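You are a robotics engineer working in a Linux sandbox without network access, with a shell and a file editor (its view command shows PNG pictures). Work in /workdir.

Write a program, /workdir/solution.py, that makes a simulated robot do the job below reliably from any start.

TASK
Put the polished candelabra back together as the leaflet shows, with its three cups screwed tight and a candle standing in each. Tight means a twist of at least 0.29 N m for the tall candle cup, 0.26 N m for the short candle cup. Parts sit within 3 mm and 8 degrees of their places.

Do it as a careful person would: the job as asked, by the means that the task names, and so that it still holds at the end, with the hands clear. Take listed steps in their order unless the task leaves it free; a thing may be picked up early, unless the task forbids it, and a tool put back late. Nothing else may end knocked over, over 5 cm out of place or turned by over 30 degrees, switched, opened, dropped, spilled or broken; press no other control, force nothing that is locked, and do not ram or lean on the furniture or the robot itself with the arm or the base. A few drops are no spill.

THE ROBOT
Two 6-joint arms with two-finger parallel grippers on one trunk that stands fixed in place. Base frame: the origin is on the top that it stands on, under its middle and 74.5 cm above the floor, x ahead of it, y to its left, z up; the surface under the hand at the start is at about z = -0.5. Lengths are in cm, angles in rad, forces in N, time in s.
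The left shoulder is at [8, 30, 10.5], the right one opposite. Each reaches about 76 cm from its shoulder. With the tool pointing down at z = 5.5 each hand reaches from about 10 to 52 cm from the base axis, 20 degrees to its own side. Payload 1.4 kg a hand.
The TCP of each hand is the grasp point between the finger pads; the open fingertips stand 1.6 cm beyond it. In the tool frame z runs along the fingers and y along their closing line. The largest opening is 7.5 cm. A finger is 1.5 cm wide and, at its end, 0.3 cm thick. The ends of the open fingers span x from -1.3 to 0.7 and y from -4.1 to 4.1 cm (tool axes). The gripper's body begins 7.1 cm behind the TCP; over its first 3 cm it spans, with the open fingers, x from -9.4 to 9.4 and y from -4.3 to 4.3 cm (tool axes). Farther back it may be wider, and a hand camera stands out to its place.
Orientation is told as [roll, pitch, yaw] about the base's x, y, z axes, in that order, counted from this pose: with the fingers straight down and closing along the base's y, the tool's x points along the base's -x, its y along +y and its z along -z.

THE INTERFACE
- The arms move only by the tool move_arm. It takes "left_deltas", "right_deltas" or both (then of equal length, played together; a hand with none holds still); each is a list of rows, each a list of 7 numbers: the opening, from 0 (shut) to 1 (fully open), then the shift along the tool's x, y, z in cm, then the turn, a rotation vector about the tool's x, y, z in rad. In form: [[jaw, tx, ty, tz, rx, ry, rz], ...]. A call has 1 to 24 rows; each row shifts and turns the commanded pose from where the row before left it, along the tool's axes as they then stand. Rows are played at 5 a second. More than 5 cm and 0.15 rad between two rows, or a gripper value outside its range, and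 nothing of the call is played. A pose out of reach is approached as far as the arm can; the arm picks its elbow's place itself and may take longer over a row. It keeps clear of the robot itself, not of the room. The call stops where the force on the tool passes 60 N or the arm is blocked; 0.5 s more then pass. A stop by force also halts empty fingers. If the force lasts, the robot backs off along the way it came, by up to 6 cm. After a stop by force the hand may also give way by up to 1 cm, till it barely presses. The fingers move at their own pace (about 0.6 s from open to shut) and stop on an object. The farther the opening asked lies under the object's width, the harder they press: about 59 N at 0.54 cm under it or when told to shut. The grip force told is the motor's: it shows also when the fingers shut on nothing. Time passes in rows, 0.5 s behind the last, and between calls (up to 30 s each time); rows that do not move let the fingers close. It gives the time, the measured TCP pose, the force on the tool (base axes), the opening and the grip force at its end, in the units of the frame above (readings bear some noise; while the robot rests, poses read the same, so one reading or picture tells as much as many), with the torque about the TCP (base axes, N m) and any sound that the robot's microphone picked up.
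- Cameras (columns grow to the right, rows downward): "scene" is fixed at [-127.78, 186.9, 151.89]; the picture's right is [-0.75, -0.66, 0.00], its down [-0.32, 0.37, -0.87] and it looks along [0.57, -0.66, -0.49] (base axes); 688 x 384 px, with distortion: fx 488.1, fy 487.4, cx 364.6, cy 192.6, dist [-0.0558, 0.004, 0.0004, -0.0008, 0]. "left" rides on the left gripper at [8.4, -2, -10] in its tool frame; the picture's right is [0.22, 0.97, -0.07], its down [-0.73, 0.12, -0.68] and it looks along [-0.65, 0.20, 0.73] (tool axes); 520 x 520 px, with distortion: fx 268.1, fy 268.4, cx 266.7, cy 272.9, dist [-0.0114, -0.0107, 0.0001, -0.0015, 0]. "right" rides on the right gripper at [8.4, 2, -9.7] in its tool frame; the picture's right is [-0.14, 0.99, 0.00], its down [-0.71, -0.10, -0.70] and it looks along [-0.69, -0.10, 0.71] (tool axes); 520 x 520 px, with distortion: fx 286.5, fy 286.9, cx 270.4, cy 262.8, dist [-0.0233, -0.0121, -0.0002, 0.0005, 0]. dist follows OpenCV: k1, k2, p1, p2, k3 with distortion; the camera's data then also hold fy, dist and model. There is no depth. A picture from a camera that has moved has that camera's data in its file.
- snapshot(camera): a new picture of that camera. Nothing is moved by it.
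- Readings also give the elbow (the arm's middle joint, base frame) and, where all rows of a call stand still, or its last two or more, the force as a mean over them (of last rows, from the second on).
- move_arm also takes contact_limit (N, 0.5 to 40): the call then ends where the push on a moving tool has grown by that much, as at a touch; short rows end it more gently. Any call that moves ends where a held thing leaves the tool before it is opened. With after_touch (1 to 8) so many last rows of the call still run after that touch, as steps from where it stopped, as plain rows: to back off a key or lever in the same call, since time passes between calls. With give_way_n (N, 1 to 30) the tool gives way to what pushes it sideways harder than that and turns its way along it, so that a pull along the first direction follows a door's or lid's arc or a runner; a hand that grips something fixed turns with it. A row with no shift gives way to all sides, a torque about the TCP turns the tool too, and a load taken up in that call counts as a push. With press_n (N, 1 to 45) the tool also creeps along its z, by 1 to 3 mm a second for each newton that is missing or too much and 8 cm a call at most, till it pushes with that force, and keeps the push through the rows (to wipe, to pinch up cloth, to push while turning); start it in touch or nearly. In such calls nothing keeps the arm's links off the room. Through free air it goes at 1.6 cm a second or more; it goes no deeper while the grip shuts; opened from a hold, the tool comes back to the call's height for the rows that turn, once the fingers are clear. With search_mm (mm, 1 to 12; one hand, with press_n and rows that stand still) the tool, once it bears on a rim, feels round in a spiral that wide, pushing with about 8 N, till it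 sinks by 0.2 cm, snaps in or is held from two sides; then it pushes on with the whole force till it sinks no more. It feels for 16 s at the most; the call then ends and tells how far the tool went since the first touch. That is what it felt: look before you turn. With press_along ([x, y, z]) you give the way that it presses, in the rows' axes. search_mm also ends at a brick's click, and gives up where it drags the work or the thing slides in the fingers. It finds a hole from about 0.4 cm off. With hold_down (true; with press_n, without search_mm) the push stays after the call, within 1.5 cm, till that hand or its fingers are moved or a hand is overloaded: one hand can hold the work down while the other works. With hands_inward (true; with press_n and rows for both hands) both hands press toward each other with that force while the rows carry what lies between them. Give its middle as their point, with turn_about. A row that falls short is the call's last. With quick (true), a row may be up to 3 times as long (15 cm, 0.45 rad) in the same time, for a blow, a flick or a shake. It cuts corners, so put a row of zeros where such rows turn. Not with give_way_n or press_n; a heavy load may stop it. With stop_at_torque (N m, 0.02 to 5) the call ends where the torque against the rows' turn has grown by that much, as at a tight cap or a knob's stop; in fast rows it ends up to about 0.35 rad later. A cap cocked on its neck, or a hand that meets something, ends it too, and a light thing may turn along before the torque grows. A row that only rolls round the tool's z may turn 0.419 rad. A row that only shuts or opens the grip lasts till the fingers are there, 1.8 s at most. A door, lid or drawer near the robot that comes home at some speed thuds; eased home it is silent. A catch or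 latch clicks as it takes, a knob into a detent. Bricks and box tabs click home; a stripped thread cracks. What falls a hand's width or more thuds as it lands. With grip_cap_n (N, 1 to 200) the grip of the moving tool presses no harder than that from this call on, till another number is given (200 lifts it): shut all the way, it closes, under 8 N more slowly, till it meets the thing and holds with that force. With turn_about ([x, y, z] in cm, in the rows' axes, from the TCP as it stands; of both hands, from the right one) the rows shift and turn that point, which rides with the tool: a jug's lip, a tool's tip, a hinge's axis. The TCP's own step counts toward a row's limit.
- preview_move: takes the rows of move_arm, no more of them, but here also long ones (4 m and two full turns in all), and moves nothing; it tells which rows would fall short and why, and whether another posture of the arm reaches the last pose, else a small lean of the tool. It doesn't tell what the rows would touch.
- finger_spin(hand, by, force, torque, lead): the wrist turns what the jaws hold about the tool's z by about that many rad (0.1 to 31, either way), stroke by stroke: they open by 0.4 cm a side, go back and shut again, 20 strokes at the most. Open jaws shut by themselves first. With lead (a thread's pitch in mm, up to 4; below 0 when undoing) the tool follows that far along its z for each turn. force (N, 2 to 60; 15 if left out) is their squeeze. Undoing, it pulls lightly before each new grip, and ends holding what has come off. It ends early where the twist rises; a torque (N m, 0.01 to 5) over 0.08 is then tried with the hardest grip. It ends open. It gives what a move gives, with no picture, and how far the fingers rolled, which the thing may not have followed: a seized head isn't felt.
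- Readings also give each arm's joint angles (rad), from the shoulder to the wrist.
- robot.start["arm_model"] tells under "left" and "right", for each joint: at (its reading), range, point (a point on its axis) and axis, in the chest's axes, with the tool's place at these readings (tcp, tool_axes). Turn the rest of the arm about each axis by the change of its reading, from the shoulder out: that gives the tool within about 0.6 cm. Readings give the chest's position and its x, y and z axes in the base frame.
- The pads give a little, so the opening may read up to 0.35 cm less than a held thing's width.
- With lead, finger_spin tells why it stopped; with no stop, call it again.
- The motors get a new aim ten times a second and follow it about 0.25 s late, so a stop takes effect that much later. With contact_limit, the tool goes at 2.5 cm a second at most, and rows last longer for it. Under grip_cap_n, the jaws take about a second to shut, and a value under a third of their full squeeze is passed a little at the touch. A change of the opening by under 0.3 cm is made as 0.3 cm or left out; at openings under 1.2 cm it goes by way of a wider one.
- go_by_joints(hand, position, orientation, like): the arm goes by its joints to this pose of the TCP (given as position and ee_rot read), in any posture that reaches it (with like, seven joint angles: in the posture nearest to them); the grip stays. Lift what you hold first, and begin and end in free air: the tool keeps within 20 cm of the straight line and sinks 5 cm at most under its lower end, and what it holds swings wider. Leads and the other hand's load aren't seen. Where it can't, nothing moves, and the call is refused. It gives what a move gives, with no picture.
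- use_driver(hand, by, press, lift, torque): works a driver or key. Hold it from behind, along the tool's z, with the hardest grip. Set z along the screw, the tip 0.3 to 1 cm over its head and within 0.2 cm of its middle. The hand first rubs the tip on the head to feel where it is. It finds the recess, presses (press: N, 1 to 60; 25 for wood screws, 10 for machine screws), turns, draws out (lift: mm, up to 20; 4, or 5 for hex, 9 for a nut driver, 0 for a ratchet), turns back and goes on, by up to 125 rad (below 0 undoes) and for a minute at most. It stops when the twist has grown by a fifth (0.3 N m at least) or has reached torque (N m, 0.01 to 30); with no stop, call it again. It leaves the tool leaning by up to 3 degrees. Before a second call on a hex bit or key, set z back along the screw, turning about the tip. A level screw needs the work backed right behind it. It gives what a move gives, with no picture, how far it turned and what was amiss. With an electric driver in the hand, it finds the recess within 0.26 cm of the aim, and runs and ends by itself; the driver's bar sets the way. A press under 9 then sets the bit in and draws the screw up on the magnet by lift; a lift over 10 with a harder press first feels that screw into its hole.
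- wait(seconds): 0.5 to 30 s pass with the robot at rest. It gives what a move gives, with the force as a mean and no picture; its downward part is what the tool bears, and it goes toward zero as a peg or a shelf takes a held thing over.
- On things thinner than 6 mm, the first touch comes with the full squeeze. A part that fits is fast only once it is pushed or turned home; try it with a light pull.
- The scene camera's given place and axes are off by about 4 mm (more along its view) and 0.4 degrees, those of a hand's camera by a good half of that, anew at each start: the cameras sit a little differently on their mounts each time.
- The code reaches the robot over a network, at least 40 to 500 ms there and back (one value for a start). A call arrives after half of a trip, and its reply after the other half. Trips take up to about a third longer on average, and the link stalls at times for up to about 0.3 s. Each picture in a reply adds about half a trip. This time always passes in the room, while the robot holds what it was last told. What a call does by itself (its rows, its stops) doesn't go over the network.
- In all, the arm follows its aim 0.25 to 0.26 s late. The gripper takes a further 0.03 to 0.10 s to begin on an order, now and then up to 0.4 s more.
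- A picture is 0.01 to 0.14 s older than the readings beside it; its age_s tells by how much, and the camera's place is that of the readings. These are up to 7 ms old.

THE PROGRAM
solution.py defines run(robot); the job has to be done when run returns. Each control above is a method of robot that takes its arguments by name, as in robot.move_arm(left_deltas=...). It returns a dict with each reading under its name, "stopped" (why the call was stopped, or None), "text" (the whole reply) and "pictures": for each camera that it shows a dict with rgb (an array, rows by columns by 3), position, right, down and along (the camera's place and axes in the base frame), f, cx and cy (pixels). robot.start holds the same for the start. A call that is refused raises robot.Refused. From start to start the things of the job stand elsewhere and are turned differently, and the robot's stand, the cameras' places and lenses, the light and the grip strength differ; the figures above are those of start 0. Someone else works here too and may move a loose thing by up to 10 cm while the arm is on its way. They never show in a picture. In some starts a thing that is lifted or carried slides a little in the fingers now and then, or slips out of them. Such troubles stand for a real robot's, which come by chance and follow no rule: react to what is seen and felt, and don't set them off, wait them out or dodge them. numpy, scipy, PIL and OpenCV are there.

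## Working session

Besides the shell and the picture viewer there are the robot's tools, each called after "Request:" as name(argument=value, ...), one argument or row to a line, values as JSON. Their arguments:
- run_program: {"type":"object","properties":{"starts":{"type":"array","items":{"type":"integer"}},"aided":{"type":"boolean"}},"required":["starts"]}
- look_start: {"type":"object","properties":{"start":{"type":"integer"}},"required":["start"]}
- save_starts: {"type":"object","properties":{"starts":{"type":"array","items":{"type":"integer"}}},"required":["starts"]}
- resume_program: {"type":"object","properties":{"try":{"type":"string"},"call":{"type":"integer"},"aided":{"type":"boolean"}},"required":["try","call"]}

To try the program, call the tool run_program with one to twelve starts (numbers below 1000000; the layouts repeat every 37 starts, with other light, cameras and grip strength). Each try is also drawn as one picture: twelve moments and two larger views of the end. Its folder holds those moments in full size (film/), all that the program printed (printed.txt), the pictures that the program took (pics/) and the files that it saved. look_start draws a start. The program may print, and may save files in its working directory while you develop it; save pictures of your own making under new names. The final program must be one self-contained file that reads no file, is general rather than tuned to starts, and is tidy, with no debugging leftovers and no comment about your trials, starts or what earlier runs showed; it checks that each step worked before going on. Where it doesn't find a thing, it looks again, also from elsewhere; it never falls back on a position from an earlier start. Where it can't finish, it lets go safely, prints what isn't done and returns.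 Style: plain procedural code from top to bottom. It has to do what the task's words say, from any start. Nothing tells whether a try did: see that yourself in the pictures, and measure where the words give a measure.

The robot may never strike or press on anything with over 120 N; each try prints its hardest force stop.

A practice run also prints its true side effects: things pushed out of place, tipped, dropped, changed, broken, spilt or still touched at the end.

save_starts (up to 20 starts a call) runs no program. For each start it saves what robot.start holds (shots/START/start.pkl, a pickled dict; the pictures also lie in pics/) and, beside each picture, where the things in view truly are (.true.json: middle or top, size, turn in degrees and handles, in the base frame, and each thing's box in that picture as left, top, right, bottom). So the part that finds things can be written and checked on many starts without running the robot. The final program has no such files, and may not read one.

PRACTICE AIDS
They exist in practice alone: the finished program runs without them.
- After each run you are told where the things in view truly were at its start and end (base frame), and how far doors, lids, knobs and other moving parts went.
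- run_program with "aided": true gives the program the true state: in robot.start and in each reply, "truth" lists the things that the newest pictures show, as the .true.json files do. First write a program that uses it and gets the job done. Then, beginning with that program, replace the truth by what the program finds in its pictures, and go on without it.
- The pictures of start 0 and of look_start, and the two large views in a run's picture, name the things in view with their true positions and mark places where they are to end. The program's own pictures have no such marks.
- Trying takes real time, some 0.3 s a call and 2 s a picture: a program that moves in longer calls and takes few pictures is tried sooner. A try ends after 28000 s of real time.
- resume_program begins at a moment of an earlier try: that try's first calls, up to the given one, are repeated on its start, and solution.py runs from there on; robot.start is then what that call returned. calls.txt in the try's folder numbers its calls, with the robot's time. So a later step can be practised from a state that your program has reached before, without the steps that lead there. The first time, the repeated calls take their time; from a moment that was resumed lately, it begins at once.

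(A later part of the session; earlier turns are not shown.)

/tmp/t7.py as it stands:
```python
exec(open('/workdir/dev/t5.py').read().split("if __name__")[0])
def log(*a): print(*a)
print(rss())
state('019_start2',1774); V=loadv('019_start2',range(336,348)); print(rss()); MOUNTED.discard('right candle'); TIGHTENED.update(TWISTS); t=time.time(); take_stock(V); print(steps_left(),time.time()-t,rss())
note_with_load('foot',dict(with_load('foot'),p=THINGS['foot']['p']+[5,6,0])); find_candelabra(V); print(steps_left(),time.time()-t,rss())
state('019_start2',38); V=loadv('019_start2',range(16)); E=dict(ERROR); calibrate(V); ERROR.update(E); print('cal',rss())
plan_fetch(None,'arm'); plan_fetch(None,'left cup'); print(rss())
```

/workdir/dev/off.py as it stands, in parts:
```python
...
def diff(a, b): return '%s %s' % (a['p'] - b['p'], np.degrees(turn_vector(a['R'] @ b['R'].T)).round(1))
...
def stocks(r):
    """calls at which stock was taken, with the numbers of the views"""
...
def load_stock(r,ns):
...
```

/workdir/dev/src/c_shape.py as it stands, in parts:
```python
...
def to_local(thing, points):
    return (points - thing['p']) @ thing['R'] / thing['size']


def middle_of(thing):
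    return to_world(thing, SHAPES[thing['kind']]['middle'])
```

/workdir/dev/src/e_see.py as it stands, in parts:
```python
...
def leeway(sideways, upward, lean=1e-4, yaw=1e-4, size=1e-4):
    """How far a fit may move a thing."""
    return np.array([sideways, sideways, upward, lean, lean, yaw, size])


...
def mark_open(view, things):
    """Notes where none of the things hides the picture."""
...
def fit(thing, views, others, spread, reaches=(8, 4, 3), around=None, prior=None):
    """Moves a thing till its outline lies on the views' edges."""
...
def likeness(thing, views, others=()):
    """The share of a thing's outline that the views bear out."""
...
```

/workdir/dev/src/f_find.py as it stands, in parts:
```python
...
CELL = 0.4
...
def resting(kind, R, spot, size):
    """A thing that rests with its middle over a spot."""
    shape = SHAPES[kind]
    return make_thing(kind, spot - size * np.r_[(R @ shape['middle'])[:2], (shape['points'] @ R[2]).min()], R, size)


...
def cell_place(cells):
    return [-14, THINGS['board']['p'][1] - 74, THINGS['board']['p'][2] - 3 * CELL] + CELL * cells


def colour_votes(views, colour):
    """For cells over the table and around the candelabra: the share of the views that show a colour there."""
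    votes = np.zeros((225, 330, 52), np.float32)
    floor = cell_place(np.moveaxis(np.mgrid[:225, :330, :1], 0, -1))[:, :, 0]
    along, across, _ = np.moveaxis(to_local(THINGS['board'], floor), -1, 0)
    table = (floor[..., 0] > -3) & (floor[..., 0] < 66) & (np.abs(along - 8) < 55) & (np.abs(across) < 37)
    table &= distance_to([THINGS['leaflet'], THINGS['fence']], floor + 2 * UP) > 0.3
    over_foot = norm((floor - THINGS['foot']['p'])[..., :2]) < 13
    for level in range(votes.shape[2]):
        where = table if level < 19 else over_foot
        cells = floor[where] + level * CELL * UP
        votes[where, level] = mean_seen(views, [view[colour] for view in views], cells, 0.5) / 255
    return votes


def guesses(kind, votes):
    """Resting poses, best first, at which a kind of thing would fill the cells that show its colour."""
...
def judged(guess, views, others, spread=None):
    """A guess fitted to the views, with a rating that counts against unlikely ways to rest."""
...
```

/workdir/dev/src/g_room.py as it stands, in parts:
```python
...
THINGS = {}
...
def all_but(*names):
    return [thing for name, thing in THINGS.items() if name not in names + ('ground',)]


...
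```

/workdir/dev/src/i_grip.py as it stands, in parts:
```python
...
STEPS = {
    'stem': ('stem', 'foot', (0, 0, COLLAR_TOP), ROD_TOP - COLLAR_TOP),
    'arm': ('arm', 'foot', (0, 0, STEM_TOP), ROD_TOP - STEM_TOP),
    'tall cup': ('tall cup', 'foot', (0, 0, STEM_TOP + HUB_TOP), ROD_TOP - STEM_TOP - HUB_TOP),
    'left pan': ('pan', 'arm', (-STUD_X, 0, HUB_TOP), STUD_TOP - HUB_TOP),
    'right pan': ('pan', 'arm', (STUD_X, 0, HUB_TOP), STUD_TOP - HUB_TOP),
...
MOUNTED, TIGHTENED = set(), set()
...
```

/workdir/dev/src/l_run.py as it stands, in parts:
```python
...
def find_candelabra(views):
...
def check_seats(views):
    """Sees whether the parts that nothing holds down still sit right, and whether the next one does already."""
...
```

```bash
cd /workdir/dev; cat src/e_see.py; cat wrap.py; cat off.py
```

```text
# ---------------------------------------------------------------- fitting shapes to pictures

WHITE, WOOD_YELLOW = {}, {}
RANDOM = np.random.default_rng(0)


def leeway(sideways, upward, lean=1e-4, yaw=1e-4, size=1e-4):
    """How far a fit may move a thing."""
    return np.array([sideways, sideways, upward, lean, lean, yaw, size])


def hand_things(p, R, width):
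    """A hand, as things that hide others."""
    fingers = [make_thing('finger', p + R[:, 1] * s * width / 2, R * [1, s, 1]) for s in (1, -1)]
    return [make_thing('palm', p, R)] + fingers


def cast(origin, directions, things):
    """How far rays go till they meet one of the things, and the material there (-1 for none)."""
    distance, material = np.full(len(directions), np.inf), np.full(len(directions), -1)
    for thing in things:
        shape = SHAPES[thing['kind']]
        o, d = to_local(thing, origin), directions @ thing['R']
        near = np.nonzero(norm(np.cross(d, shape['middle'] - o)) < shape['radius'])[0]
        if len(near) == 0:
            continue
        slope = (shape['planes'][:, :3] @ d[near].T).astype(np.float32) + 1e-12
        t = -(shape['planes'] @ np.r_[o, 1]).astype(np.float32)[:, None] / slope
        enter = np.maximum.reduceat(np.where(slope < 0, t, 0), shape['starts'])
        leave = np.minimum.reduceat(np.where(slope > 0, t, np.inf), shape['starts'])
        met = enter < leave
        if thing['kind'] == 'pan':
            # Rays go on into a pan's hollow.
            spots = o + enter[0][:, None] * d[near]
            enter = np.where((norm(spots[:, :2]) < PAN_BORE) & (spots[:, 2] > 1), leave - 0.3, enter)
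        enter = np.where(met, enter * thing['size'], np.inf)
        closer = enter.min(0) < distance[near]
        distance[near[closer]] = enter.min(0)[closer]
        material[near[closer]] = shape['materials'][enter.argmin(0)[closer]]
    return distance, material


def sample(image, pixels):
    flat = pixels.reshape(-1, 2).astype(np.float32)
    padded = np.resize(flat, (len(flat) // 1000 + 1, 1000, 2))
    values = cv2.remap(image, padded, None, cv2.INTER_LINEAR)
    values = values.reshape((-1,) + image.shape[2:])[:len(flat)]
    return values.reshape(pixels.shape[:-1] + image.shape[2:]).astype(np.float32)


def tints(view):
    """How yellow and how red each pixel is."""
    r, g, b = cv2.split((cv2.GaussianBlur(view['rgb'].astype(np.float32), (0, 0), 0.6) + 4) / WHITE[view['hand']])
    return np.log((r + g) / (2 * b)), np.log(r / g)


def ramp(values, low, high):
    return np.clip((values - low) / (high - low), 0, 1)


def mark_open(view, things):
    """Notes where none of the things hides the picture."""
    rows, columns = view['rgb'].shape[:2]
    v, u = np.mgrid[4:rows:8, 4:columns:8]
    directions = rays(view, np.c_[u.ravel(), v.ravel()]) @ view['R'].T
    hidden = cast(view['p'], directions, things)[1].reshape(u.shape) >= 0
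    view['open'] = (cv2.resize(hidden.astype(np.float32), (columns, rows)) == 0).astype(np.uint8)


def mark_colours(view):
    """Notes where the picture surely shows brass, and how much it looks like brass and like the candles' red."""
    yellow, red = tints(view)
    wood = WOOD_YELLOW[view['hand']]
    band = ramp(red - 0.55 * yellow, 0.15, 0.4)
    brass = ramp(yellow, wood + 0.06, wood + 0.26) * (1 - band)
    brassy = 0.6 * brass + 0.4 * ramp(yellow, 0.3 * wood, wood + 0.06) * (1 - band)
    for name, share in ('brass', brass), ('red', band), ('hues', np.dstack([brassy, band])):
        view[name] = (255 * share).astype(np.uint8)


def part_outline(view, thing, others, around):
    """The points of a thing's outline that a view shows, with their normals and the contrast in hue across them."""
    shape = SHAPES[thing['kind']]
    facing = shape['faces'] @ np.r_[to_local(thing, view['p']), 1] > 0
    index = np.nonzero(facing[:, 0] != facing[:, 1])[0]
    points = to_world(thing, shape['points'][index])
    pixels, depth = project(view, points)
    inside = (depth > 2) & (pixels > 6).all(1) & (pixels < np.array(view['rgb'].shape[1::-1]) - 7).all(1)
    if around is not None:
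        inside &= norm(points - around[0]) < around[1]
    index, points, pixels = index[inside], points[inside], pixels[inside]
    along = project(view, points + shape['steps'][index] @ thing['R'].T)[0] - pixels
    outward = project(view, points + 0.05 * shape['outward'][index] @ thing['R'].T)[0] - pixels
    normals = unit(along[:, ::-1] * [1, -1])
    normals *= np.where((normals * outward).sum(1) < 0, -1, 1)[:, None]
    distance, behind = cast(view['p'], rays(view, pixels + 0.8 * normals) @ view['R'].T, others + view['hands'])
    material, mark = shape['material'][index], shape['mark'][index]
    seen = (distance > norm(points - view['p']) - 0.25 * (1 + mark)) & (mark | (behind != material))
    contrast = ~mark[:, None] * (1.0 * np.equal.outer(material, [BRASS, RED]) - np.equal.outer(behind, [BRASS, RED]))
    contrast /= np.maximum(np.abs(contrast).sum(1, keepdims=True), 1)
    return {'points': points[seen], 'pixels': pixels[seen], 'normals': normals[seen], 'contrast': contrast[seen],
            'length': np.minimum(norm(along[seen]), 5)}


def load_of(thing):
    """The things that ride on a thing; its 'load' holds them in its own frame."""
    return [dict(part, p=to_world(thing, part['p']), R=thing['R'] @ part['R']) for part in thing.get('load', ())]


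def outline(view, thing, others, around=None):
    """The outline of a thing together with its load."""
    parts = [thing] + load_of(thing)
    edges = [part_outline(view, part, parts + others, around) for part in parts]
    return {key: np.concatenate([edge[key] for edge in edges]) for key in edges[0]}


def edge_scores(view, edge, reach):
    """How much the picture looks like the thing's edge at steps across its outline."""
    offsets = np.arange(-reach - 2.5, reach + 2.6, 0.5)
    pixels = edge['pixels'][:, None] + offsets[:, None] * edge['normals'][:, None]
    colour = sample(view['rgb'], pixels)
    change = norm(colour[:, 6:-4] - colour[:, 4:-6])
    hue = ndimage.uniform_filter1d((sample(view['hues'], pixels) / 255 * edge['contrast'][:, None]).sum(2), 3, axis=1)
    change *= np.where(edge['contrast'].any(1)[:, None], 0.25 + 0.75 * np.clip(hue[:, 1:-9] - hue[:, 9:-1], 0, 1), 1)
    return offsets[5:-5], (change / (change.max(1, keepdims=True) + 5)) ** 2


def fit(thing, views, others, spread, reaches=(8, 4, 3), around=None, prior=None):
    """Moves a thing till its outline lies on the views' edges."""
    start, thing = prior or thing, dict(thing)
    trust = 1 / np.asarray(spread, float) ** 2
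    for reach in reaches:
        pivot = middle_of(thing)
        slopes, scores, weights = [], [], []
        for view in views:
            edge = outline(view, thing, list(others), around)
            if len(edge['points']) < 5:
                continue
            offsets, score = edge_scores(view, edge, reach)
            moved = project(view, edge['points'][:, None] + 1e-3 * np.eye(3))[0] - edge['pixels'][:, None]
            push, lever = (moved * edge['normals'][:, None]).sum(2) / 1e-3, edge['points'] - pivot
            slopes.append(np.c_[push, np.cross(lever, push), (lever * push).sum(1)])
            scores.append(score)
            weights.append(edge['length'] / 5)
        if not slopes:
            break
        J, scores, weights = np.vstack(slopes), np.vstack(scores), np.concatenate(weights)
        gone = np.r_[pivot - middle_of(start), turn_vector(thing['R'] @ start['R'].T),
                     thing['size'] / start['size'] - 1]
        x = np.zeros(7)
        for blur in np.geomspace(reach / 1.5, max(0.8, reach / 5), 8):
            pull = scores * np.exp(-0.5 * ((offsets - (J @ x)[:, None]) / blur) ** 2)
            mass = pull.sum(1) + 1e-9
            w = weights * mass / (mass + 1) / blur ** 2
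            x = np.linalg.solve(J.T @ (J * w[:, None]) + np.diag(trust),
                                J.T @ (w * (pull @ offsets) / mass) - trust * gone)
        R, growth = turn(x[3:6]), 1 + x[6]
        thing.update(p=pivot + x[:3] + growth * R @ (thing['p'] - pivot), R=R @ thing['R'], size=growth * thing['size'])
    return thing


def likeness(thing, views, others=()):
    """The share of a thing's outline that the views bear out."""
    found, total = 0.0, 10.0
    for view in views:
        edge = outline(view, thing, list(others))
        if len(edge['points']) >= 5:
            offsets, scores = edge_scores(view, edge, 5)
            sharp = ramp(scores[:, np.abs(offsets) <= 1].max(1), 0.15, 0.65)
            inside, outside = (sample(view['hues'], edge['pixels'] + k * edge['normals']) / 255 for k in (-1.5, 3))
            contrast = ramp((edge['contrast'] * (inside - outside)).sum(1), 0.1, 0.5)
            agree = np.where(edge['contrast'].any(1), (sharp + contrast) / 2, sharp)
            found += edge['length'] @ agree
            total += edge['length'].sum()
    return found / total


def pinpoint(thing, views, others, point, radius, reaches):
    """Fits a thing's place around a point in each view alone, so that no view's depth counts.

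    Gives the thing where the lines of sight come closest, and the shifts of the cameras that would make them meet.
    """
    sights = unit(point - np.array([view['p'] for view in views]))
    across = np.eye(3) - sights[:, :, None] * sights[:, None]
    spread = leeway(0.02 * reaches[0], 0.02 * reaches[0])
    seen = [A @ (fit(thing, [view], others, spread, reaches, (point, radius))['p'] - thing['p'])
            for A, view in zip(across, views)]
    shift = np.linalg.solve(across.sum(0) + 0.02 * np.eye(3), np.sum(seen, 0))
    return dict(thing, p=thing['p'] + shift), across @ shift - seen


def find_again(thing, views, others, spread, good=0.7):
    """Fits a thing that may have slid or turned a little. Gives it with its likeness."""
    best = fit(thing, views, others, spread, (10, 6, 3, 2))
    rating = likeness(best, views, others)
    for _ in range(16 if rating < good else 0):
        change = RANDOM.normal(size=7) * spread
        pivot, R = middle_of(thing), turn(change[3:6])
        guess = dict(thing, p=pivot + change[:3] + R @ (thing['p'] - pivot), R=R @ thing['R'])
        other = fit(guess, views, others, spread, (12, 8, 5, 3, 2), prior=thing)
        if likeness(other, views, others) > rating + 0.06:
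            best, rating = other, likeness(other, views, others)
    return best, rating



# ================= dev wrapper
import pickle, os, time, traceback, glob
np.set_printoptions(precision=2, suppress=True, linewidth=200)
cv2.setNumThreads(1)
DEV = {'calls': 0, 'clock': 0, 'nv': 0, 'tag': '', 'done': []}
def log(*a): print('[%d %.0fs c%.0f]' % (DEV['calls'], DEV['clock'], time.process_time()), *a, file=open('log.txt', 'a'), flush=True)
class Spy:
    def __init__(s, robot): s.r = robot; s.start = robot.start; s.Refused = robot.Refused
    def __getattr__(s, name):
        def call(**kw):
            r = getattr(s.r, name)(**kw); DEV['calls'] += 1; DEV['clock'] = r.get('clock', DEV['clock'])
            if r.get('truth'): DEV['truths'] = (DEV.get('truths', []) + [r['truth']])[-2:]
            if name not in ('snapshot', 'preview_move'):
                DEV['r'] = r
                pickle.dump((DEV['calls'], name, kw, {h: ARM[h].get('aim') for h in SIDE}, {k: v for k, v in r.items() if k not in ('pictures', 'truth')}), open('moves.pkl', 'ab'))
                if r.get('stopped') or said(r): log('SAID', r['stopped'], said(r)[:300])
            return r
        return call
def said(r): return ' '.join(l for l in r['text'].split('\n') if not l.startswith(('left_', 'right_', 'chest', 'clock', 'stops so far')) and 'joints allow' not in l).strip()
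_take_view = take_view
def take_view(robot, hand):
    v = _take_view(robot, hand); v['n'] = DEV['nv']; DEV['nv'] += 1
    d = {k: v[k] for k in ('hand', 'K', 'width', 'q', 'hands', 'n')}
    d.update(rgb=cv2.imencode('.png', v['rgb'])[1], tag=DEV['tag'], call=DEV['calls'], things=dict(THINGS), held=dict(HELD), truth=DEV.get('truths', [None])[-1], mounted=set(MOUNTED),
             arm={h: dict(ARM[h]) for h in SIDE})
    os.makedirs('v', exist_ok=True); pickle.dump(d, open('v/%03d.pkl' % v['n'], 'wb'))
    return v
def overlay(v,things,centre,half,sz=300,others=()):
    c,z=project(v,np.array(centre,float)); r=half*v['K'][0,0]/z*norm(centre-v['p'])/z; k=sz/(2*r)
    up=project(v,centre+UP*.5)[0]-c; a=np.arctan2(up[0],-up[1]) if norm(up)>.15*r/half*.5 else np.pi
    A=k*np.array([[np.cos(a),np.sin(a)],[-np.sin(a),np.cos(a)]]); M=np.c_[A,sz/2-A@c]
    im=cv2.warpAffine(v['rgb'][:,:,::-1].copy(),M,(sz,sz),flags=cv2.INTER_CUBIC)
    for i,t in enumerate(things):
        e=outline(v,t,[o for o in things if o is not t]+list(others))
        for p in e['pixels']@A.T+M[:,2]: cv2.circle(im,(int(p[0]*16),int(p[1]*16)),14,[(255,0,255),(255,255,0),(0,0,255),(255,0,0)][i%4],-1,cv2.LINE_AA,4)
    return im
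def shot(tag, views, things, centre):
    os.makedirs('o', exist_ok=True); others = [THINGS[n] for n in MOUNTED if all(THINGS[n]['kind'] != t['kind'] for t in things)]
    im = np.hstack([overlay(v, things, centre, 3.2, 260, others) for v in views]); cv2.putText(im, '%d %s' % (views[0]['n'], tag), (3, 13), 0, .45, (255, 255, 255), 1)
    cv2.imwrite('o/%03d %s.png' % (views[0]['n'], tag), im)
def diff(a, b): return '%s %s' % (a['p'] - b['p'], np.degrees(turn_vector(a['R'] @ b['R'].T)).round(1))
KIND = {'turned stem': 'stem', 'scrolled arm': 'arm', 'tall candle cup': 'tall cup', 'short candle cup': 'short cup', 'drip pan': 'pan', 'short striped candle': 'candle', 'candelabra foot': 'foot'}
def truth(robot, name):
    T = [t for x in DEV.get('truths', []) for t in x if t['name'] in KIND]; o = []
    for n in dict.fromkeys([name, 'arm', 'foot']):
        c = [t for t in T[::-1] if n in THINGS and KIND[t['name']] == THINGS[n]['kind'] and norm(t['centre'] - middle_of(THINGS[n])) < 4]
        if c: o.append('%s %s y%s t%s' % (n, c[0]['centre'], c[0]['yaw'], c[0]['tilt']))
    return ' TRUE ' + ' '.join(o) if o else ''
STATE = ['THINGS', 'HELD', 'ARM', 'MOUNT', 'ERROR', 'WHITE', 'WOOD_YELLOW', 'DEV', 'MOUNTED', 'TIGHTENED', 'TWISTS']
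def save(tag):
    log('SAVE', tag); pickle.dump({k: globals()[k] for k in STATE}, open('state_%d.pkl' % DEV['calls'], 'wb')); pickle.dump((MOUNT, ERROR, WHITE, WOOD_YELLOW), open('cal.pkl', 'wb'))
def restore(robot):
    for f in sorted(glob.glob('/workdir/runs/*/state_*.pkl'), reverse=True):
        s = pickle.load(open(f, 'rb')); r = s['DEV']['r']
        if abs(r['clock'] - robot.start.get('clock', -99)) < 8 and all(norm(np.array(r[h + '_position']) - robot.start[h + '_position']) < 0.05 for h in SIDE):
            for k in STATE: globals()[k].update(s[k])
            if 'room' in THINGS: THINGS['ground'] = dict(THINGS.pop('room'), kind='ground'); THINGS['fence'] = dict(THINGS['board'], kind='fence', size=1.0); THINGS['leaflet']=make_thing('leaflet',THINGS['board']['p']+THINGS['board']['R']@[0,18.4,-.85],THINGS['board']['R'])
            pickle.dump((MOUNT, ERROR, WHITE, WOOD_YELLOW), open('cal.pkl', 'wb')); note_readings(robot.start); log('restored', f, robot.start['clock']); return True
    raise RuntimeError('no state for %s' % robot.start['text'])
def rd(h, r=None):
    r = r or DEV['r']; a = ARM[h]
    return 'lag %s F %s T %s w %.2f g %.0f' % (read_pose(r, h)[0] - a['aim'][0], np.array(r[h + '_ft_force']), np.array(r[h + '_ft_torque']), a['width'], r[h + '_grasp_force'])

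class suppress(suppress):
    def __exit__(s, t, e, tb):
        r = super().__exit__(t, e, tb)
        if r: log('suppressed', e)
        return r
def start_dev(robot):
    global begin
    robot = Spy(robot); DEV['tag'] = 'survey'
    if robot.start.get('clock', 1) > 0:
        restore(robot); begin = lambda robot: None; DEV['troubles'] = []
        return robot, [False] * 99 + [not FRESH]
    return robot, [False] * 99
def dev_trouble(trouble):
    log('TROUBLE', DEV['tag'], trouble, traceback.format_exc() if not isinstance(trouble, Trouble) else ''); DEV.setdefault('troubles', []).append(DEV['tag'])
    return DEV['troubles'].count(DEV['tag']) >= 4 or DEV['clock'] > 2400
_run = run
def run(robot):
    try: _run(robot)
    except Exception: log('CRASH', traceback.format_exc())
    log('END', steps_left(), DEV.get('troubles'))
import glob,pickle,sys,time,os
for _f in sorted(glob.glob('/workdir/dev/src/*.py')): exec(compile(open(_f).read(),_f,'exec'))
np.set_printoptions(precision=2,suppress=True,linewidth=200)
def load(d):
    sh,M,E=pickle.load(open(d+'/shots.pkl','rb'))[:3]
    MOUNT.update(M); ERROR.update({h:np.r_[E[h],np.zeros(6)][:24] for h in E}); V=[]
    for s in sh:
        pic=dict(s['pic']); pic['rgb']=cv2.imdecode(pic['rgb'],1)
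        v=make_view(s['h'],pic,s['r'][s['h']+'_gripper_width']); v['s']=s; V.append(v); o=OTHER[s['h']]
        v['hands']=hand_things(*v['tool'],v['width'])+hand_things(*true_pose(o,backward(o,*read_pose(s['r'],o))),s['r'][o+'_gripper_width']); mark_open(v,hand_things(*v['tool'],v['width']))
    T={}
    for s in sh[:16]:
        for t in s['truth'] or []: T[t['name'],tuple(t['centre'])]=t
    return V,list(T.values())
def ortho(v,o,ex,ey,xr,yr,ppc,gridstep=1,lab=2):
    xs=np.arange(xr[0],xr[1],1/ppc); ys=np.arange(yr[1],yr[0],-1/ppc)
    P=np.array(o,float)+xs[None,:,None]*np.array(ex)+ys[:,None,None]*np.array(ey)
    uv,z=project(v,P); uv[z<0.5]=-9
    im=cv2.remap(v['rgb'][:,:,::-1].copy(),uv[...,0].astype('f4'),uv[...,1].astype('f4'),cv2.INTER_CUBIC)
    return addgrid(im,xr,yr,ppc,gridstep,lab) if gridstep else im
def addgrid(im,xr,yr,ppc,gridstep=1,lab=2):
    g=im.copy()
    for k in range(int(np.ceil(xr[0]/gridstep)),int(xr[1]/gridstep)+1):
        u=int(round((k*gridstep-xr[0])*ppc)); cv2.line(g,(u,0),(u,9999),(255,255,0) if k%lab else (0,0,255),1)
    for k in range(int(np.ceil(yr[0]/gridstep)),int(yr[1]/gridstep)+1):
        u=int(round((yr[1]-k*gridstep)*ppc)); cv2.line(g,(0,u),(9999,u),(255,255,0) if k%lab else (0,0,255),1)
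    im=cv2.addWeighted(im,.72,g,.28,0)
    for k in range(-200,200,lab):
        cv2.putText(im,'%g'%(k*gridstep),(int((k*gridstep-xr[0])*ppc),12),0,.4,(255,0,255),1); cv2.putText(im,'%g'%(k*gridstep),(0,int((yr[1]-k*gridstep)*ppc)),0,.4,(255,0,255),1)
    return im
def tile(ims,cols,out='/tmp/a.png'):
    H=max(i.shape[0] for i in ims);W=max(i.shape[1] for i in ims)
    o=np.zeros(((len(ims)+cols-1)//cols*H,cols*W,3),np.uint8)
    for k,i in enumerate(ims): o[k//cols*H:k//cols*H+i.shape[0],k%cols*W:k%cols*W+i.shape[1]]=i
    cv2.imwrite(out,o)
def overlay(v,things,centre,half,sz=300,others=()):
    """crop around a world point, half in cm"""
    c,z=project(v,np.array(centre,float)); r=half*v['K'][0,0]/z*norm(centre-v['p'])/z; k=sz/(2*r)
    up=project(v,centre+UP*.5)[0]-c; a=np.arctan2(up[0],-up[1]) if norm(up)>.15*r/half*.5 else np.pi
    A=k*np.array([[np.cos(a),np.sin(a)],[-np.sin(a),np.cos(a)]]); M=np.c_[A,sz/2-A@c]
    im=cv2.warpAffine(v['rgb'][:,:,::-1].copy(),M,(sz,sz),flags=cv2.INTER_CUBIC)
    for i,t in enumerate(things):
        e=outline(v,t,[o for o in things if o is not t]+list(others))
        for p in e['pixels']@A.T+M[:,2]: cv2.circle(im,(int(p[0]*16),int(p[1]*16)),14,[(255,0,255),(255,255,0),(0,0,255),(255,0,0)][i%4],-1,cv2.LINE_AA,4)
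    return im
def near_views(V,c,n=4):
    c=np.array(c,float)
    ok=[v for v in V if np.isfinite(seen_values(v,v['open'],c[None]))[0]]
    return sorted(ok,key=lambda v:norm(v['p']-c))[:n]
def loadv(d,ns=None):
    d=d if '/' in d else '/workdir/runs/'+d
    for a,b in zip((MOUNT,ERROR,WHITE,WOOD_YELLOW),pickle.load(open(d+'/cal.pkl','rb'))): a.update(b)
    V=[]; ERROR.update({h:np.r_[ERROR[h],0,0,0][:24] for h in SIDE})
    for f in sorted(glob.glob(d+'/v/*.pkl')):
        if ns is not None and int(f[-7:-4]) not in ns: continue
        v=pickle.load(open(f,'rb')); v['rgb']=cv2.imdecode(v['rgb'],1); place_view(v,np.zeros(6))
        if v['tag']=='survey':
            v['hands']=[t for h in SIDE for t in hand_things(*true_pose(h,v['arm'][h]['q']),v['arm'][h]['width'])]
        mark_open(v,hand_things(*v['tool'],v['width'])); mark_colours(v); V.append(v)
    return V
def moves(d):
    d=d if '/' in d else '/workdir/runs/'+d
    f=open(d+'/moves.pkl','rb');o=[]
    while True:
        try: o.append(pickle.load(f))
        except EOFError: return o
def label(im,s):
    cv2.putText(im,str(s),(3,13),0,.45,(0,0,0),3); cv2.putText(im,str(s),(3,13),0,.45,(255,255,255),1); return im
KIND = {'turned stem': 'stem', 'scrolled arm': 'arm', 'tall candle cup': 'tall cup', 'short candle cup': 'short cup', 'drip pan': 'pan', 'short striped candle': 'candle', 'candelabra foot': 'foot'}
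def truth_in(b,T):
    tb=[t for t in T if t['name']=='candelabra foot'][0]
    o=np.array(tb['centre'][:2]+[tb['foot_top_z'][0]]); G=b['R']@about(2,-np.radians(tb['yaw']))
    return [dict(t,kind=KIND[t['name']],c=b['p']+G@(t['centre']-o),a=np.radians(t['yaw'])+heading(G[:,0])) for t in T if t['name'] in KIND]
def loadall(d):
    V,b,T,*c=pickle.load(open('/workdir/data/%s/all.pkl'%d,'rb'))
    for x,y in zip((MOUNT,ERROR,WHITE,WOOD_YELLOW),c): x.update(y)
    return V,b,truth_in(b,T)
def state(run,call):
    s=pickle.load(open('/workdir/runs/%s/state_%d.pkl'%(run,call),'rb')); THINGS.clear(); MOUNTED.clear()
    for k in s: globals().setdefault(k,{}).update(s[k])
def log(*a): print(*a)
def diff(a, b): return '%s %s' % (a['p'] - b['p'], np.degrees(turn_vector(a['R'] @ b['R'].T)).round(1))
def rss():
def at_view(run,n):
    v=loadv(run,[n])[0]; THINGS.clear(); THINGS.update(v['things']); HELD.update(v['held']); MOUNTED.clear(); MOUNTED.update(v['mounted'])
    for h in SIDE: ARM[h].update(v['arm'][h])
    return v
DEV={}
def jl(r,a,b):
    for m in moves(r):
        if a<=m[0]<=b and m[1]=='move_arm':
            h='left' if 'left_deltas' in m[2] else 'right'; q=backward(h,*read_pose(m[4],h)); c=backward(h,*m[3][h])
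            print(m[0],h[0],len(m[2][h+'_deltas']),'%.1f'%m[4]['clock'],np.array(m[4][h+'_position']),'q-aim',np.degrees(q-c),np.array(m[4][h+'_ft_force']),m[4][h+'_gripper_width'])
def steps_of(r):
    M=moves(r); o=[]
    for a,m,n in zip(M,M[1:],M[2:]):
        if m[1]!='move_arm' or m[4]['stopped']: continue
        h='left' if 'left_deltas' in m[2] else 'right'
        o.append(dict(n=m[0],h=h,rows=len(m[2][h+'_deltas']),q0=backward(h,*read_pose(a[4],h)),q=backward(h,*read_pose(m[4],h)),a0=backward(h,*m[3][h]),a=backward(h,*n[3][h]),F=np.array(m[4][h+'_ft_force']),open=m[2][h+'_deltas'][0][0],dt=m[4]['clock']-a[4]['clock']))
    return o
def stocks(r):
    """calls at which stock was taken, with the numbers of the views"""
    import re
    L=[(int(m[1]),l) for l in open('/workdir/runs/%s/log.txt'%r) if (m:=re.match(r'\[(\d+)',l))]
    C=sorted({c for c,l in L if re.search(r'\] (seat|found|fixed|STOCK) ',l)})
    vs=[(v['call'],v['n']) for v in (pickle.load(open(f,'rb')) for f in sorted(glob.glob('/workdir/runs/%s/v/*.pkl'%r)))]
    o={}
    for c in C:
        last=max([k for k,l in L if k<c and re.search('TROUBLE|SEATED|set down|held|DROP',l)],default=-1)
        o[c]=[n for k,n in vs if last<k<=c][-16:]
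    return o
def load_stock(r,ns):
    V=loadv(r,ns); at_view(r,ns[-1])
    if not THINGS:
        state(r,min(int(f.split('_')[-1][:-4]) for f in glob.glob('/workdir/runs/%s/state_*'%r)))
    T={}
    for v in V:
        for t in v['truth'] or []: T[t['name'],tuple(np.round(np.array(t['centre'])/1.5))]=t
    T=list(T.values()); tb=[t for t in T if t['name']=='green project board'][0]; b=THINGS['board']
    G=b['R']@about(2,-np.radians(tb['yaw']))
    return V,[dict(t,kind=KIND[t['name']],c=b['p']+G@(np.array(t['centre'])-tb['centre'])+.75*UP) for t in T if t['name'] in KIND]
def upgrade():
    if 'room' in THINGS: THINGS['ground']=dict(THINGS.pop('room'),kind='ground'); THINGS['fence']=dict(THINGS['board'],kind='fence',size=1.0); THINGS['leaflet']=make_thing('leaflet',THINGS['board']['p']+THINGS['board']['R']@[0,18.4,-.85],THINGS['board']['R'])
def state(run,call,f=state): f(run,call); upgrade()
def at_view(run,n,f=at_view): v=f(run,n); upgrade(); return v
```

```bash
cd /workdir/dev; cat > /tmp/c1.py <<'EOF'
exec(open('/workdir/dev/off.py').read())
cv2.setNumThreads(1)
L=[]; log=lambda *a:L.append(a)
for r,c in (('030_start37002',867),('030_start37012',835)):
    ns=stocks(r)[c]; V,T=load_stock(r,ns)
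    for name in STEPS.keys()-MOUNTED: THINGS.pop(name,None)
    find_candelabra(V); check_seats(V)
    known=all_but()
    print(r,sorted(MOUNTED)); print([(t['c'],t['tilt']) for t in T if t['kind']=='candle'])
    for v in V: mark_open(v,v['hands']+known)
    votes=colour_votes(V,'red')
    for g in islice(guesses('candle',votes),14):
        ra,t=judged(g,V,known); print('guess',middle_of(g),g['R'][:,2],'->%.2f'%ra,middle_of(t),t['R'][:,2])
    for t in T:
        if t['kind']=='candle' and t['tilt']<5 and t['c'][2]<9:
            g=resting('candle',np.eye(3),np.r_[t['c'][:2],THINGS['board']['p'][2]],THINGS['board']['size']); ra,x=judged(g,V,known); print('true',t['c'],'%.2f'%ra,middle_of(x))
            cell=np.rint((g['p']-cell_place(np.zeros(3)))/CELL).astype(int); print(votes[cell[0],cell[1],:30])
EOF
OMP_NUM_THREADS=1 python3 /tmp/c1.py
```

```text
030_start37002 ['arm', 'left candle', 'left cup', 'left pan', 'right cup', 'right pan', 'stem', 'tall cup']
[(array([30.5 , 19.97, 18.79]), 0), (array([29.89, 38.97,  6.19]), 0), (array([ 46.11, -17.34,   6.19]), 0)]
true [29.89 38.97  6.19] 0.74 [29.86 38.63  6.81]
[0.   0.   0.   0.   0.   0.06 0.13 0.13 0.04 0.23 0.5  0.61 0.28 0.15 0.14 0.34 0.6  0.46 0.19 0.   0.   0.   0.   0.   0.   0.   0.   0.   0.   0.  ]
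true [ 46.11 -17.34   6.19] 0.81 [ 46.22 -18.19   6.14]
[0.   0.   0.   0.   0.   0.   0.   0.   0.   0.   0.   0.   0.   0.   0.   0.   0.   0.67 0.12 0.   0.   0.   0.   0.   0.   0.   0.   0.   0.   0.  ]
030_start37012 ['arm', 'left candle', 'left cup', 'left pan', 'right cup', 'right pan', 'stem', 'tall cup']
[(array([34.02,  8.83, 18.6 ]), 0), (array([ 30.15, -26.42,   1.3 ]), 90), (array([ 50.26, -27.98,   6.2 ]), 0)]
guess [ 27.6  -26.21   6.14] [0. 0. 1.] ->0.24 [ 27.42 -26.22   6.3 ] [ 0. -0.  1.]
guess [ 28.8  -26.61   1.28] [1. 0. 0.] ->0.75 [ 27.96 -26.49   1.49] [0.98 0.19 0.01]
guess [ 28.8  -26.61   1.28] [0.98 0.2  0.  ] ->0.75 [ 27.96 -26.49   1.49] [0.98 0.19 0.01]
guess [ 28.4  -25.81   1.28] [0.92 0.38 0.  ] ->0.74 [ 27.96 -26.48   1.48] [0.98 0.19 0.01]
guess [ 27.2  -27.01   1.28] [-0.98 -0.2   0.  ] ->0.92 [ 27.24 -26.63   1.47] [-0.98 -0.19  0.01]
guess [ 23.6  -27.41   5.34] [0. 0. 1.] ->0.05 [ 23.49 -27.47   5.42] [0.04 0.01 1.  ]
guess [ 26.4  -27.01   1.28] [0.98 0.2  0.  ] ->0.78 [ 25.96 -26.86   1.48] [0.98 0.19 0.02]
guess [ 24.4  -26.61   1.28] [-1.  0.  0.] ->0.70 [ 25.21 -27.01   1.45] [-0.98 -0.18 -0.01]
guess [ 24.8  -27.41   1.28] [-0.98 -0.2   0.  ] ->0.65 [ 25.25 -27.07   1.5 ] [-0.98 -0.2   0.  ]
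guess [ 25.2  -28.21   1.28] [-0.92 -0.38  0.  ] ->0.35 [ 25.61 -27.95   1.21] [-0.91 -0.42 -0.07]
guess [ 23.2  -25.81   5.34] [0. 0. 1.] ->0.01 [ 23.57 -25.73   5.2 ] [-0.04  0.01  1.  ]
guess [ 22.4  -27.41   1.28] [1. 0. 0.] ->0.42 [ 21.91 -27.53   1.16] [0.98 0.16 0.14]
guess [ 22.4  -26.21   1.28] [-0.98  0.2   0.  ] ->0.34 [ 22.9  -26.26   1.44] [-0.94  0.33  0.09]
guess [ 22.4  -27.01   1.28] [-1.  0.  0.] ->0.50 [ 23.15 -27.27   1.49] [-0.98 -0.17 -0.03]
true [ 50.26 -27.98   6.2 ] 0.33 [ 48.87 -27.63   6.41]
[0.   0.   0.   0.   0.   0.   0.   0.   0.   0.   0.   0.   0.   0.   0.28 0.11 0.01 0.   0.   0.   0.   0.   0.   0.   0.   0.   0.   0.   0.   0.  ]
```

```bash
cd /workdir/dev; cat sub.py; python3 - <<'EOF'
import re
f='src/f_find.py'; s=open(f).read()
s=s.replace("        where = table if level < 19 else over_foot\n","        where = table if level < (29 if colour == 'red' else 19) else over_foot\n")
open(f,'w').write(s)
EOF
OMP_NUM_THREADS=1 python3 /tmp/c1.py | cut -c1-150 | grep -v '1.28\]'
```

```text
def sub(f,a,b):
    f='/workdir/dev/src/'+f if '/' not in f else f
    s=open(f).read(); assert s.count(a)==1,(f,a,s.count(a)); open(f,'w').write(s.replace(a,b))
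def subdef(f,name,new):
    import re
    f='/workdir/dev/src/'+f if '/' not in f else f
    s=open(f).read(); m=re.search(r'^def %s\(.*?(?=^\S|\Z)'%name,s[0:].replace('def %s('%name,'def %s('%name),re.S|re.M)
    i=s.index('def %s('%name); m=re.compile(r'^\S',re.M).search(s,s.index('\n',i)+1); j=m.start() if m else len(s)
    open(f,'w').write(s[:i]+(new.strip('\n')+'\n\n\n' if new.strip() else '')+s[j:])
030_start37002 ['arm', 'left candle', 'left cup', 'left pan', 'right cup', 'right pan', 'stem', 'tall cup']
[(array([30.5 , 19.97, 18.79]), 0), (array([29.89, 38.97,  6.19]), 0), (array([ 46.11, -17.34,   6.19]), 0)]
guess [30.   39.48  6.24] [0. 0. 1.] ->0.74 [29.86 38.63  6.81] [-0.01 -0.01  1.  ]
guess [30.8  39.88  1.29] [-0.2  -0.98  0.  ] ->-0.01 [30.18 39.6   1.44] [-0.2  -0.96  0.19]
guess [30.   39.88  1.29] [-0.38 -0.92  0.  ] ->0.04 [30.07 39.68  1.3 ] [-0.25 -0.96  0.15]
guess [ 45.6  -17.32   6.24] [0. 0. 1.] ->0.84 [ 46.41 -18.63   5.9 ] [-0.   -0.01  1.  ]
guess [ 46.4  -18.52   1.29] [0. 1. 0.] ->0.00 [ 46.4  -18.52   1.29] [0. 1. 0.]
guess [ 46.4  -19.32   1.29] [-0.2   0.98  0.  ] ->0.00 [ 46.4  -19.32   1.29] [-0.2   0.98  0.  ]
true [29.89 38.97  6.19] 0.74 [29.86 38.63  6.81]
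[0.   0.   0.   0.   0.   0.06 0.13 0.13 0.04 0.23 0.5  0.61 0.28 0.15 0.14 0.34 0.6  0.46 0.19 0.16 0.21 0.55 0.62 0.35 0.15 0.31 0.62 0.55 0.17 0.  
true [ 46.11 -17.34   6.19] 0.81 [ 46.22 -18.19   6.14]
[0.   0.   0.   0.   0.   0.   0.   0.   0.   0.   0.   0.   0.   0.   0.   0.   0.   0.67 0.12 0.   0.05 0.56 0.83 0.46 0.   0.03 0.65 0.88 0.57 0.  
030_start37012 ['arm', 'left candle', 'left cup', 'left pan', 'right cup', 'right pan', 'stem', 'tall cup']
[(array([34.02,  8.83, 18.6 ]), 0), (array([ 30.15, -26.42,   1.3 ]), 90), (array([ 50.26, -27.98,   6.2 ]), 0)]
guess [ 30.   -25.81   6.14] [0. 0. 1.] ->0.21 [ 29.82 -25.62   5.93] [ 0. -0.  1.]
guess [ 23.6  -27.41   5.34] [0. 0. 1.] ->0.05 [ 23.49 -27.47   5.42] [0.04 0.01 1.  ]
guess [ 23.2  -25.81   6.14] [0. 0. 1.] ->0.28 [ 23.61 -25.86   5.83] [-0.04  0.    1.  ]
true [ 50.26 -27.98   6.2 ] 0.33 [ 48.87 -27.63   6.41]
[0.   0.   0.   0.   0.   0.   0.   0.   0.   0.   0.   0.   0.   0.   0.28 0.11 0.01 0.   0.   0.02 0.1  0.07 0.   0.   0.   0.   0.   0.   0.   0.  
```

```bash
cd /workdir/dev; OMP_NUM_THREADS=1 python3 t7.py /tmp/a.png 030_start37002:867 030_start37012:835 2>&1 | cut -c1-300; cat > /tmp/c2.py <<'EOF'
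exec(open('/workdir/dev/off.py').read())
cv2.setNumThreads(1)
L=[]; log=lambda *a:L.append(a)
for r,c in (('030_start37012',835),):
    ns=stocks(r)[c]; V,T=load_stock(r,ns)
    b=THINGS['board']; print(likeness(b,V)); n=fit(b,V,[],leeway(2,0.01,yaw=0.1),(20,10,6,3)); print(diff(n,b),likeness(n,V))
    for name in STEPS.keys()-MOUNTED: THINGS.pop(name,None)
    find_candelabra(V); check_seats(V)
    known=all_but()
    for v in V: mark_open(v,v['hands']+known)
    votes=colour_votes(V,'red'); s=ndimage.uniform_filter(votes.sum(2),3)
    for _ in range(6):
        c=np.array(np.unravel_index(s.argmax(),s.shape)); print(cell_place(np.r_[c,0]),s.max(),to_local(b,cell_place(np.r_[c,0]))); s[c[0]-8:c[0]+9,c[1]-8:c[1]+9]=0
    print(to_local(b,THINGS['leaflet']['p']))
EOF
OMP_NUM_THREADS=1 python3 /tmp/c2.py
```

```text
37002 867 16 3s [] [('middle candle', '0.17')] 
37012 835 15 27s ['candle anyhow 0.59'] [('middle candle', '0.14')]  !! stem [35.47  0.29  6.4 ] t0 e1.8 l0 !! arm [35.47  0.29 10.5 ] t0 e1.9 l0 !! candle [34.02  8.83 18.6 ] t0 e1.4 l0 !! pan [34.03  8.73 11.  ] t0 e1.5 l0 !! candle [ 30.15 -26.42   1.3 ] t90 e2.9 l0 !! pan [36.91 -8.14 11.  ] t0 
['219256', '135304']
0.34956477514640516
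[-1.75 -0.39 -0.  ] [ 0.   0.  -2.6] 0.8520055518808126
[ 25.6  -26.61  -0.95] 5.6821866 [ 24.08 -13.91  -1.17]
[ 29.6  -25.81  -0.95] 4.318284 [23.98 -9.93 -1.17]
[ 47.6  -29.41  -0.95] 2.8410408 [30.48  6.74 -1.17]
[ 25.6  -23.01  -0.95] 2.0260088 [ 20.62 -13.3   -1.17]
[ 25.2  -30.21  -0.95] 1.9607662 [ 27.46 -14.9   -1.17]
[ 24.8  -19.41  -0.95] 1.3489527 [ 17.03 -13.46  -1.17]
[-2.31 18.21 -0.77]
```

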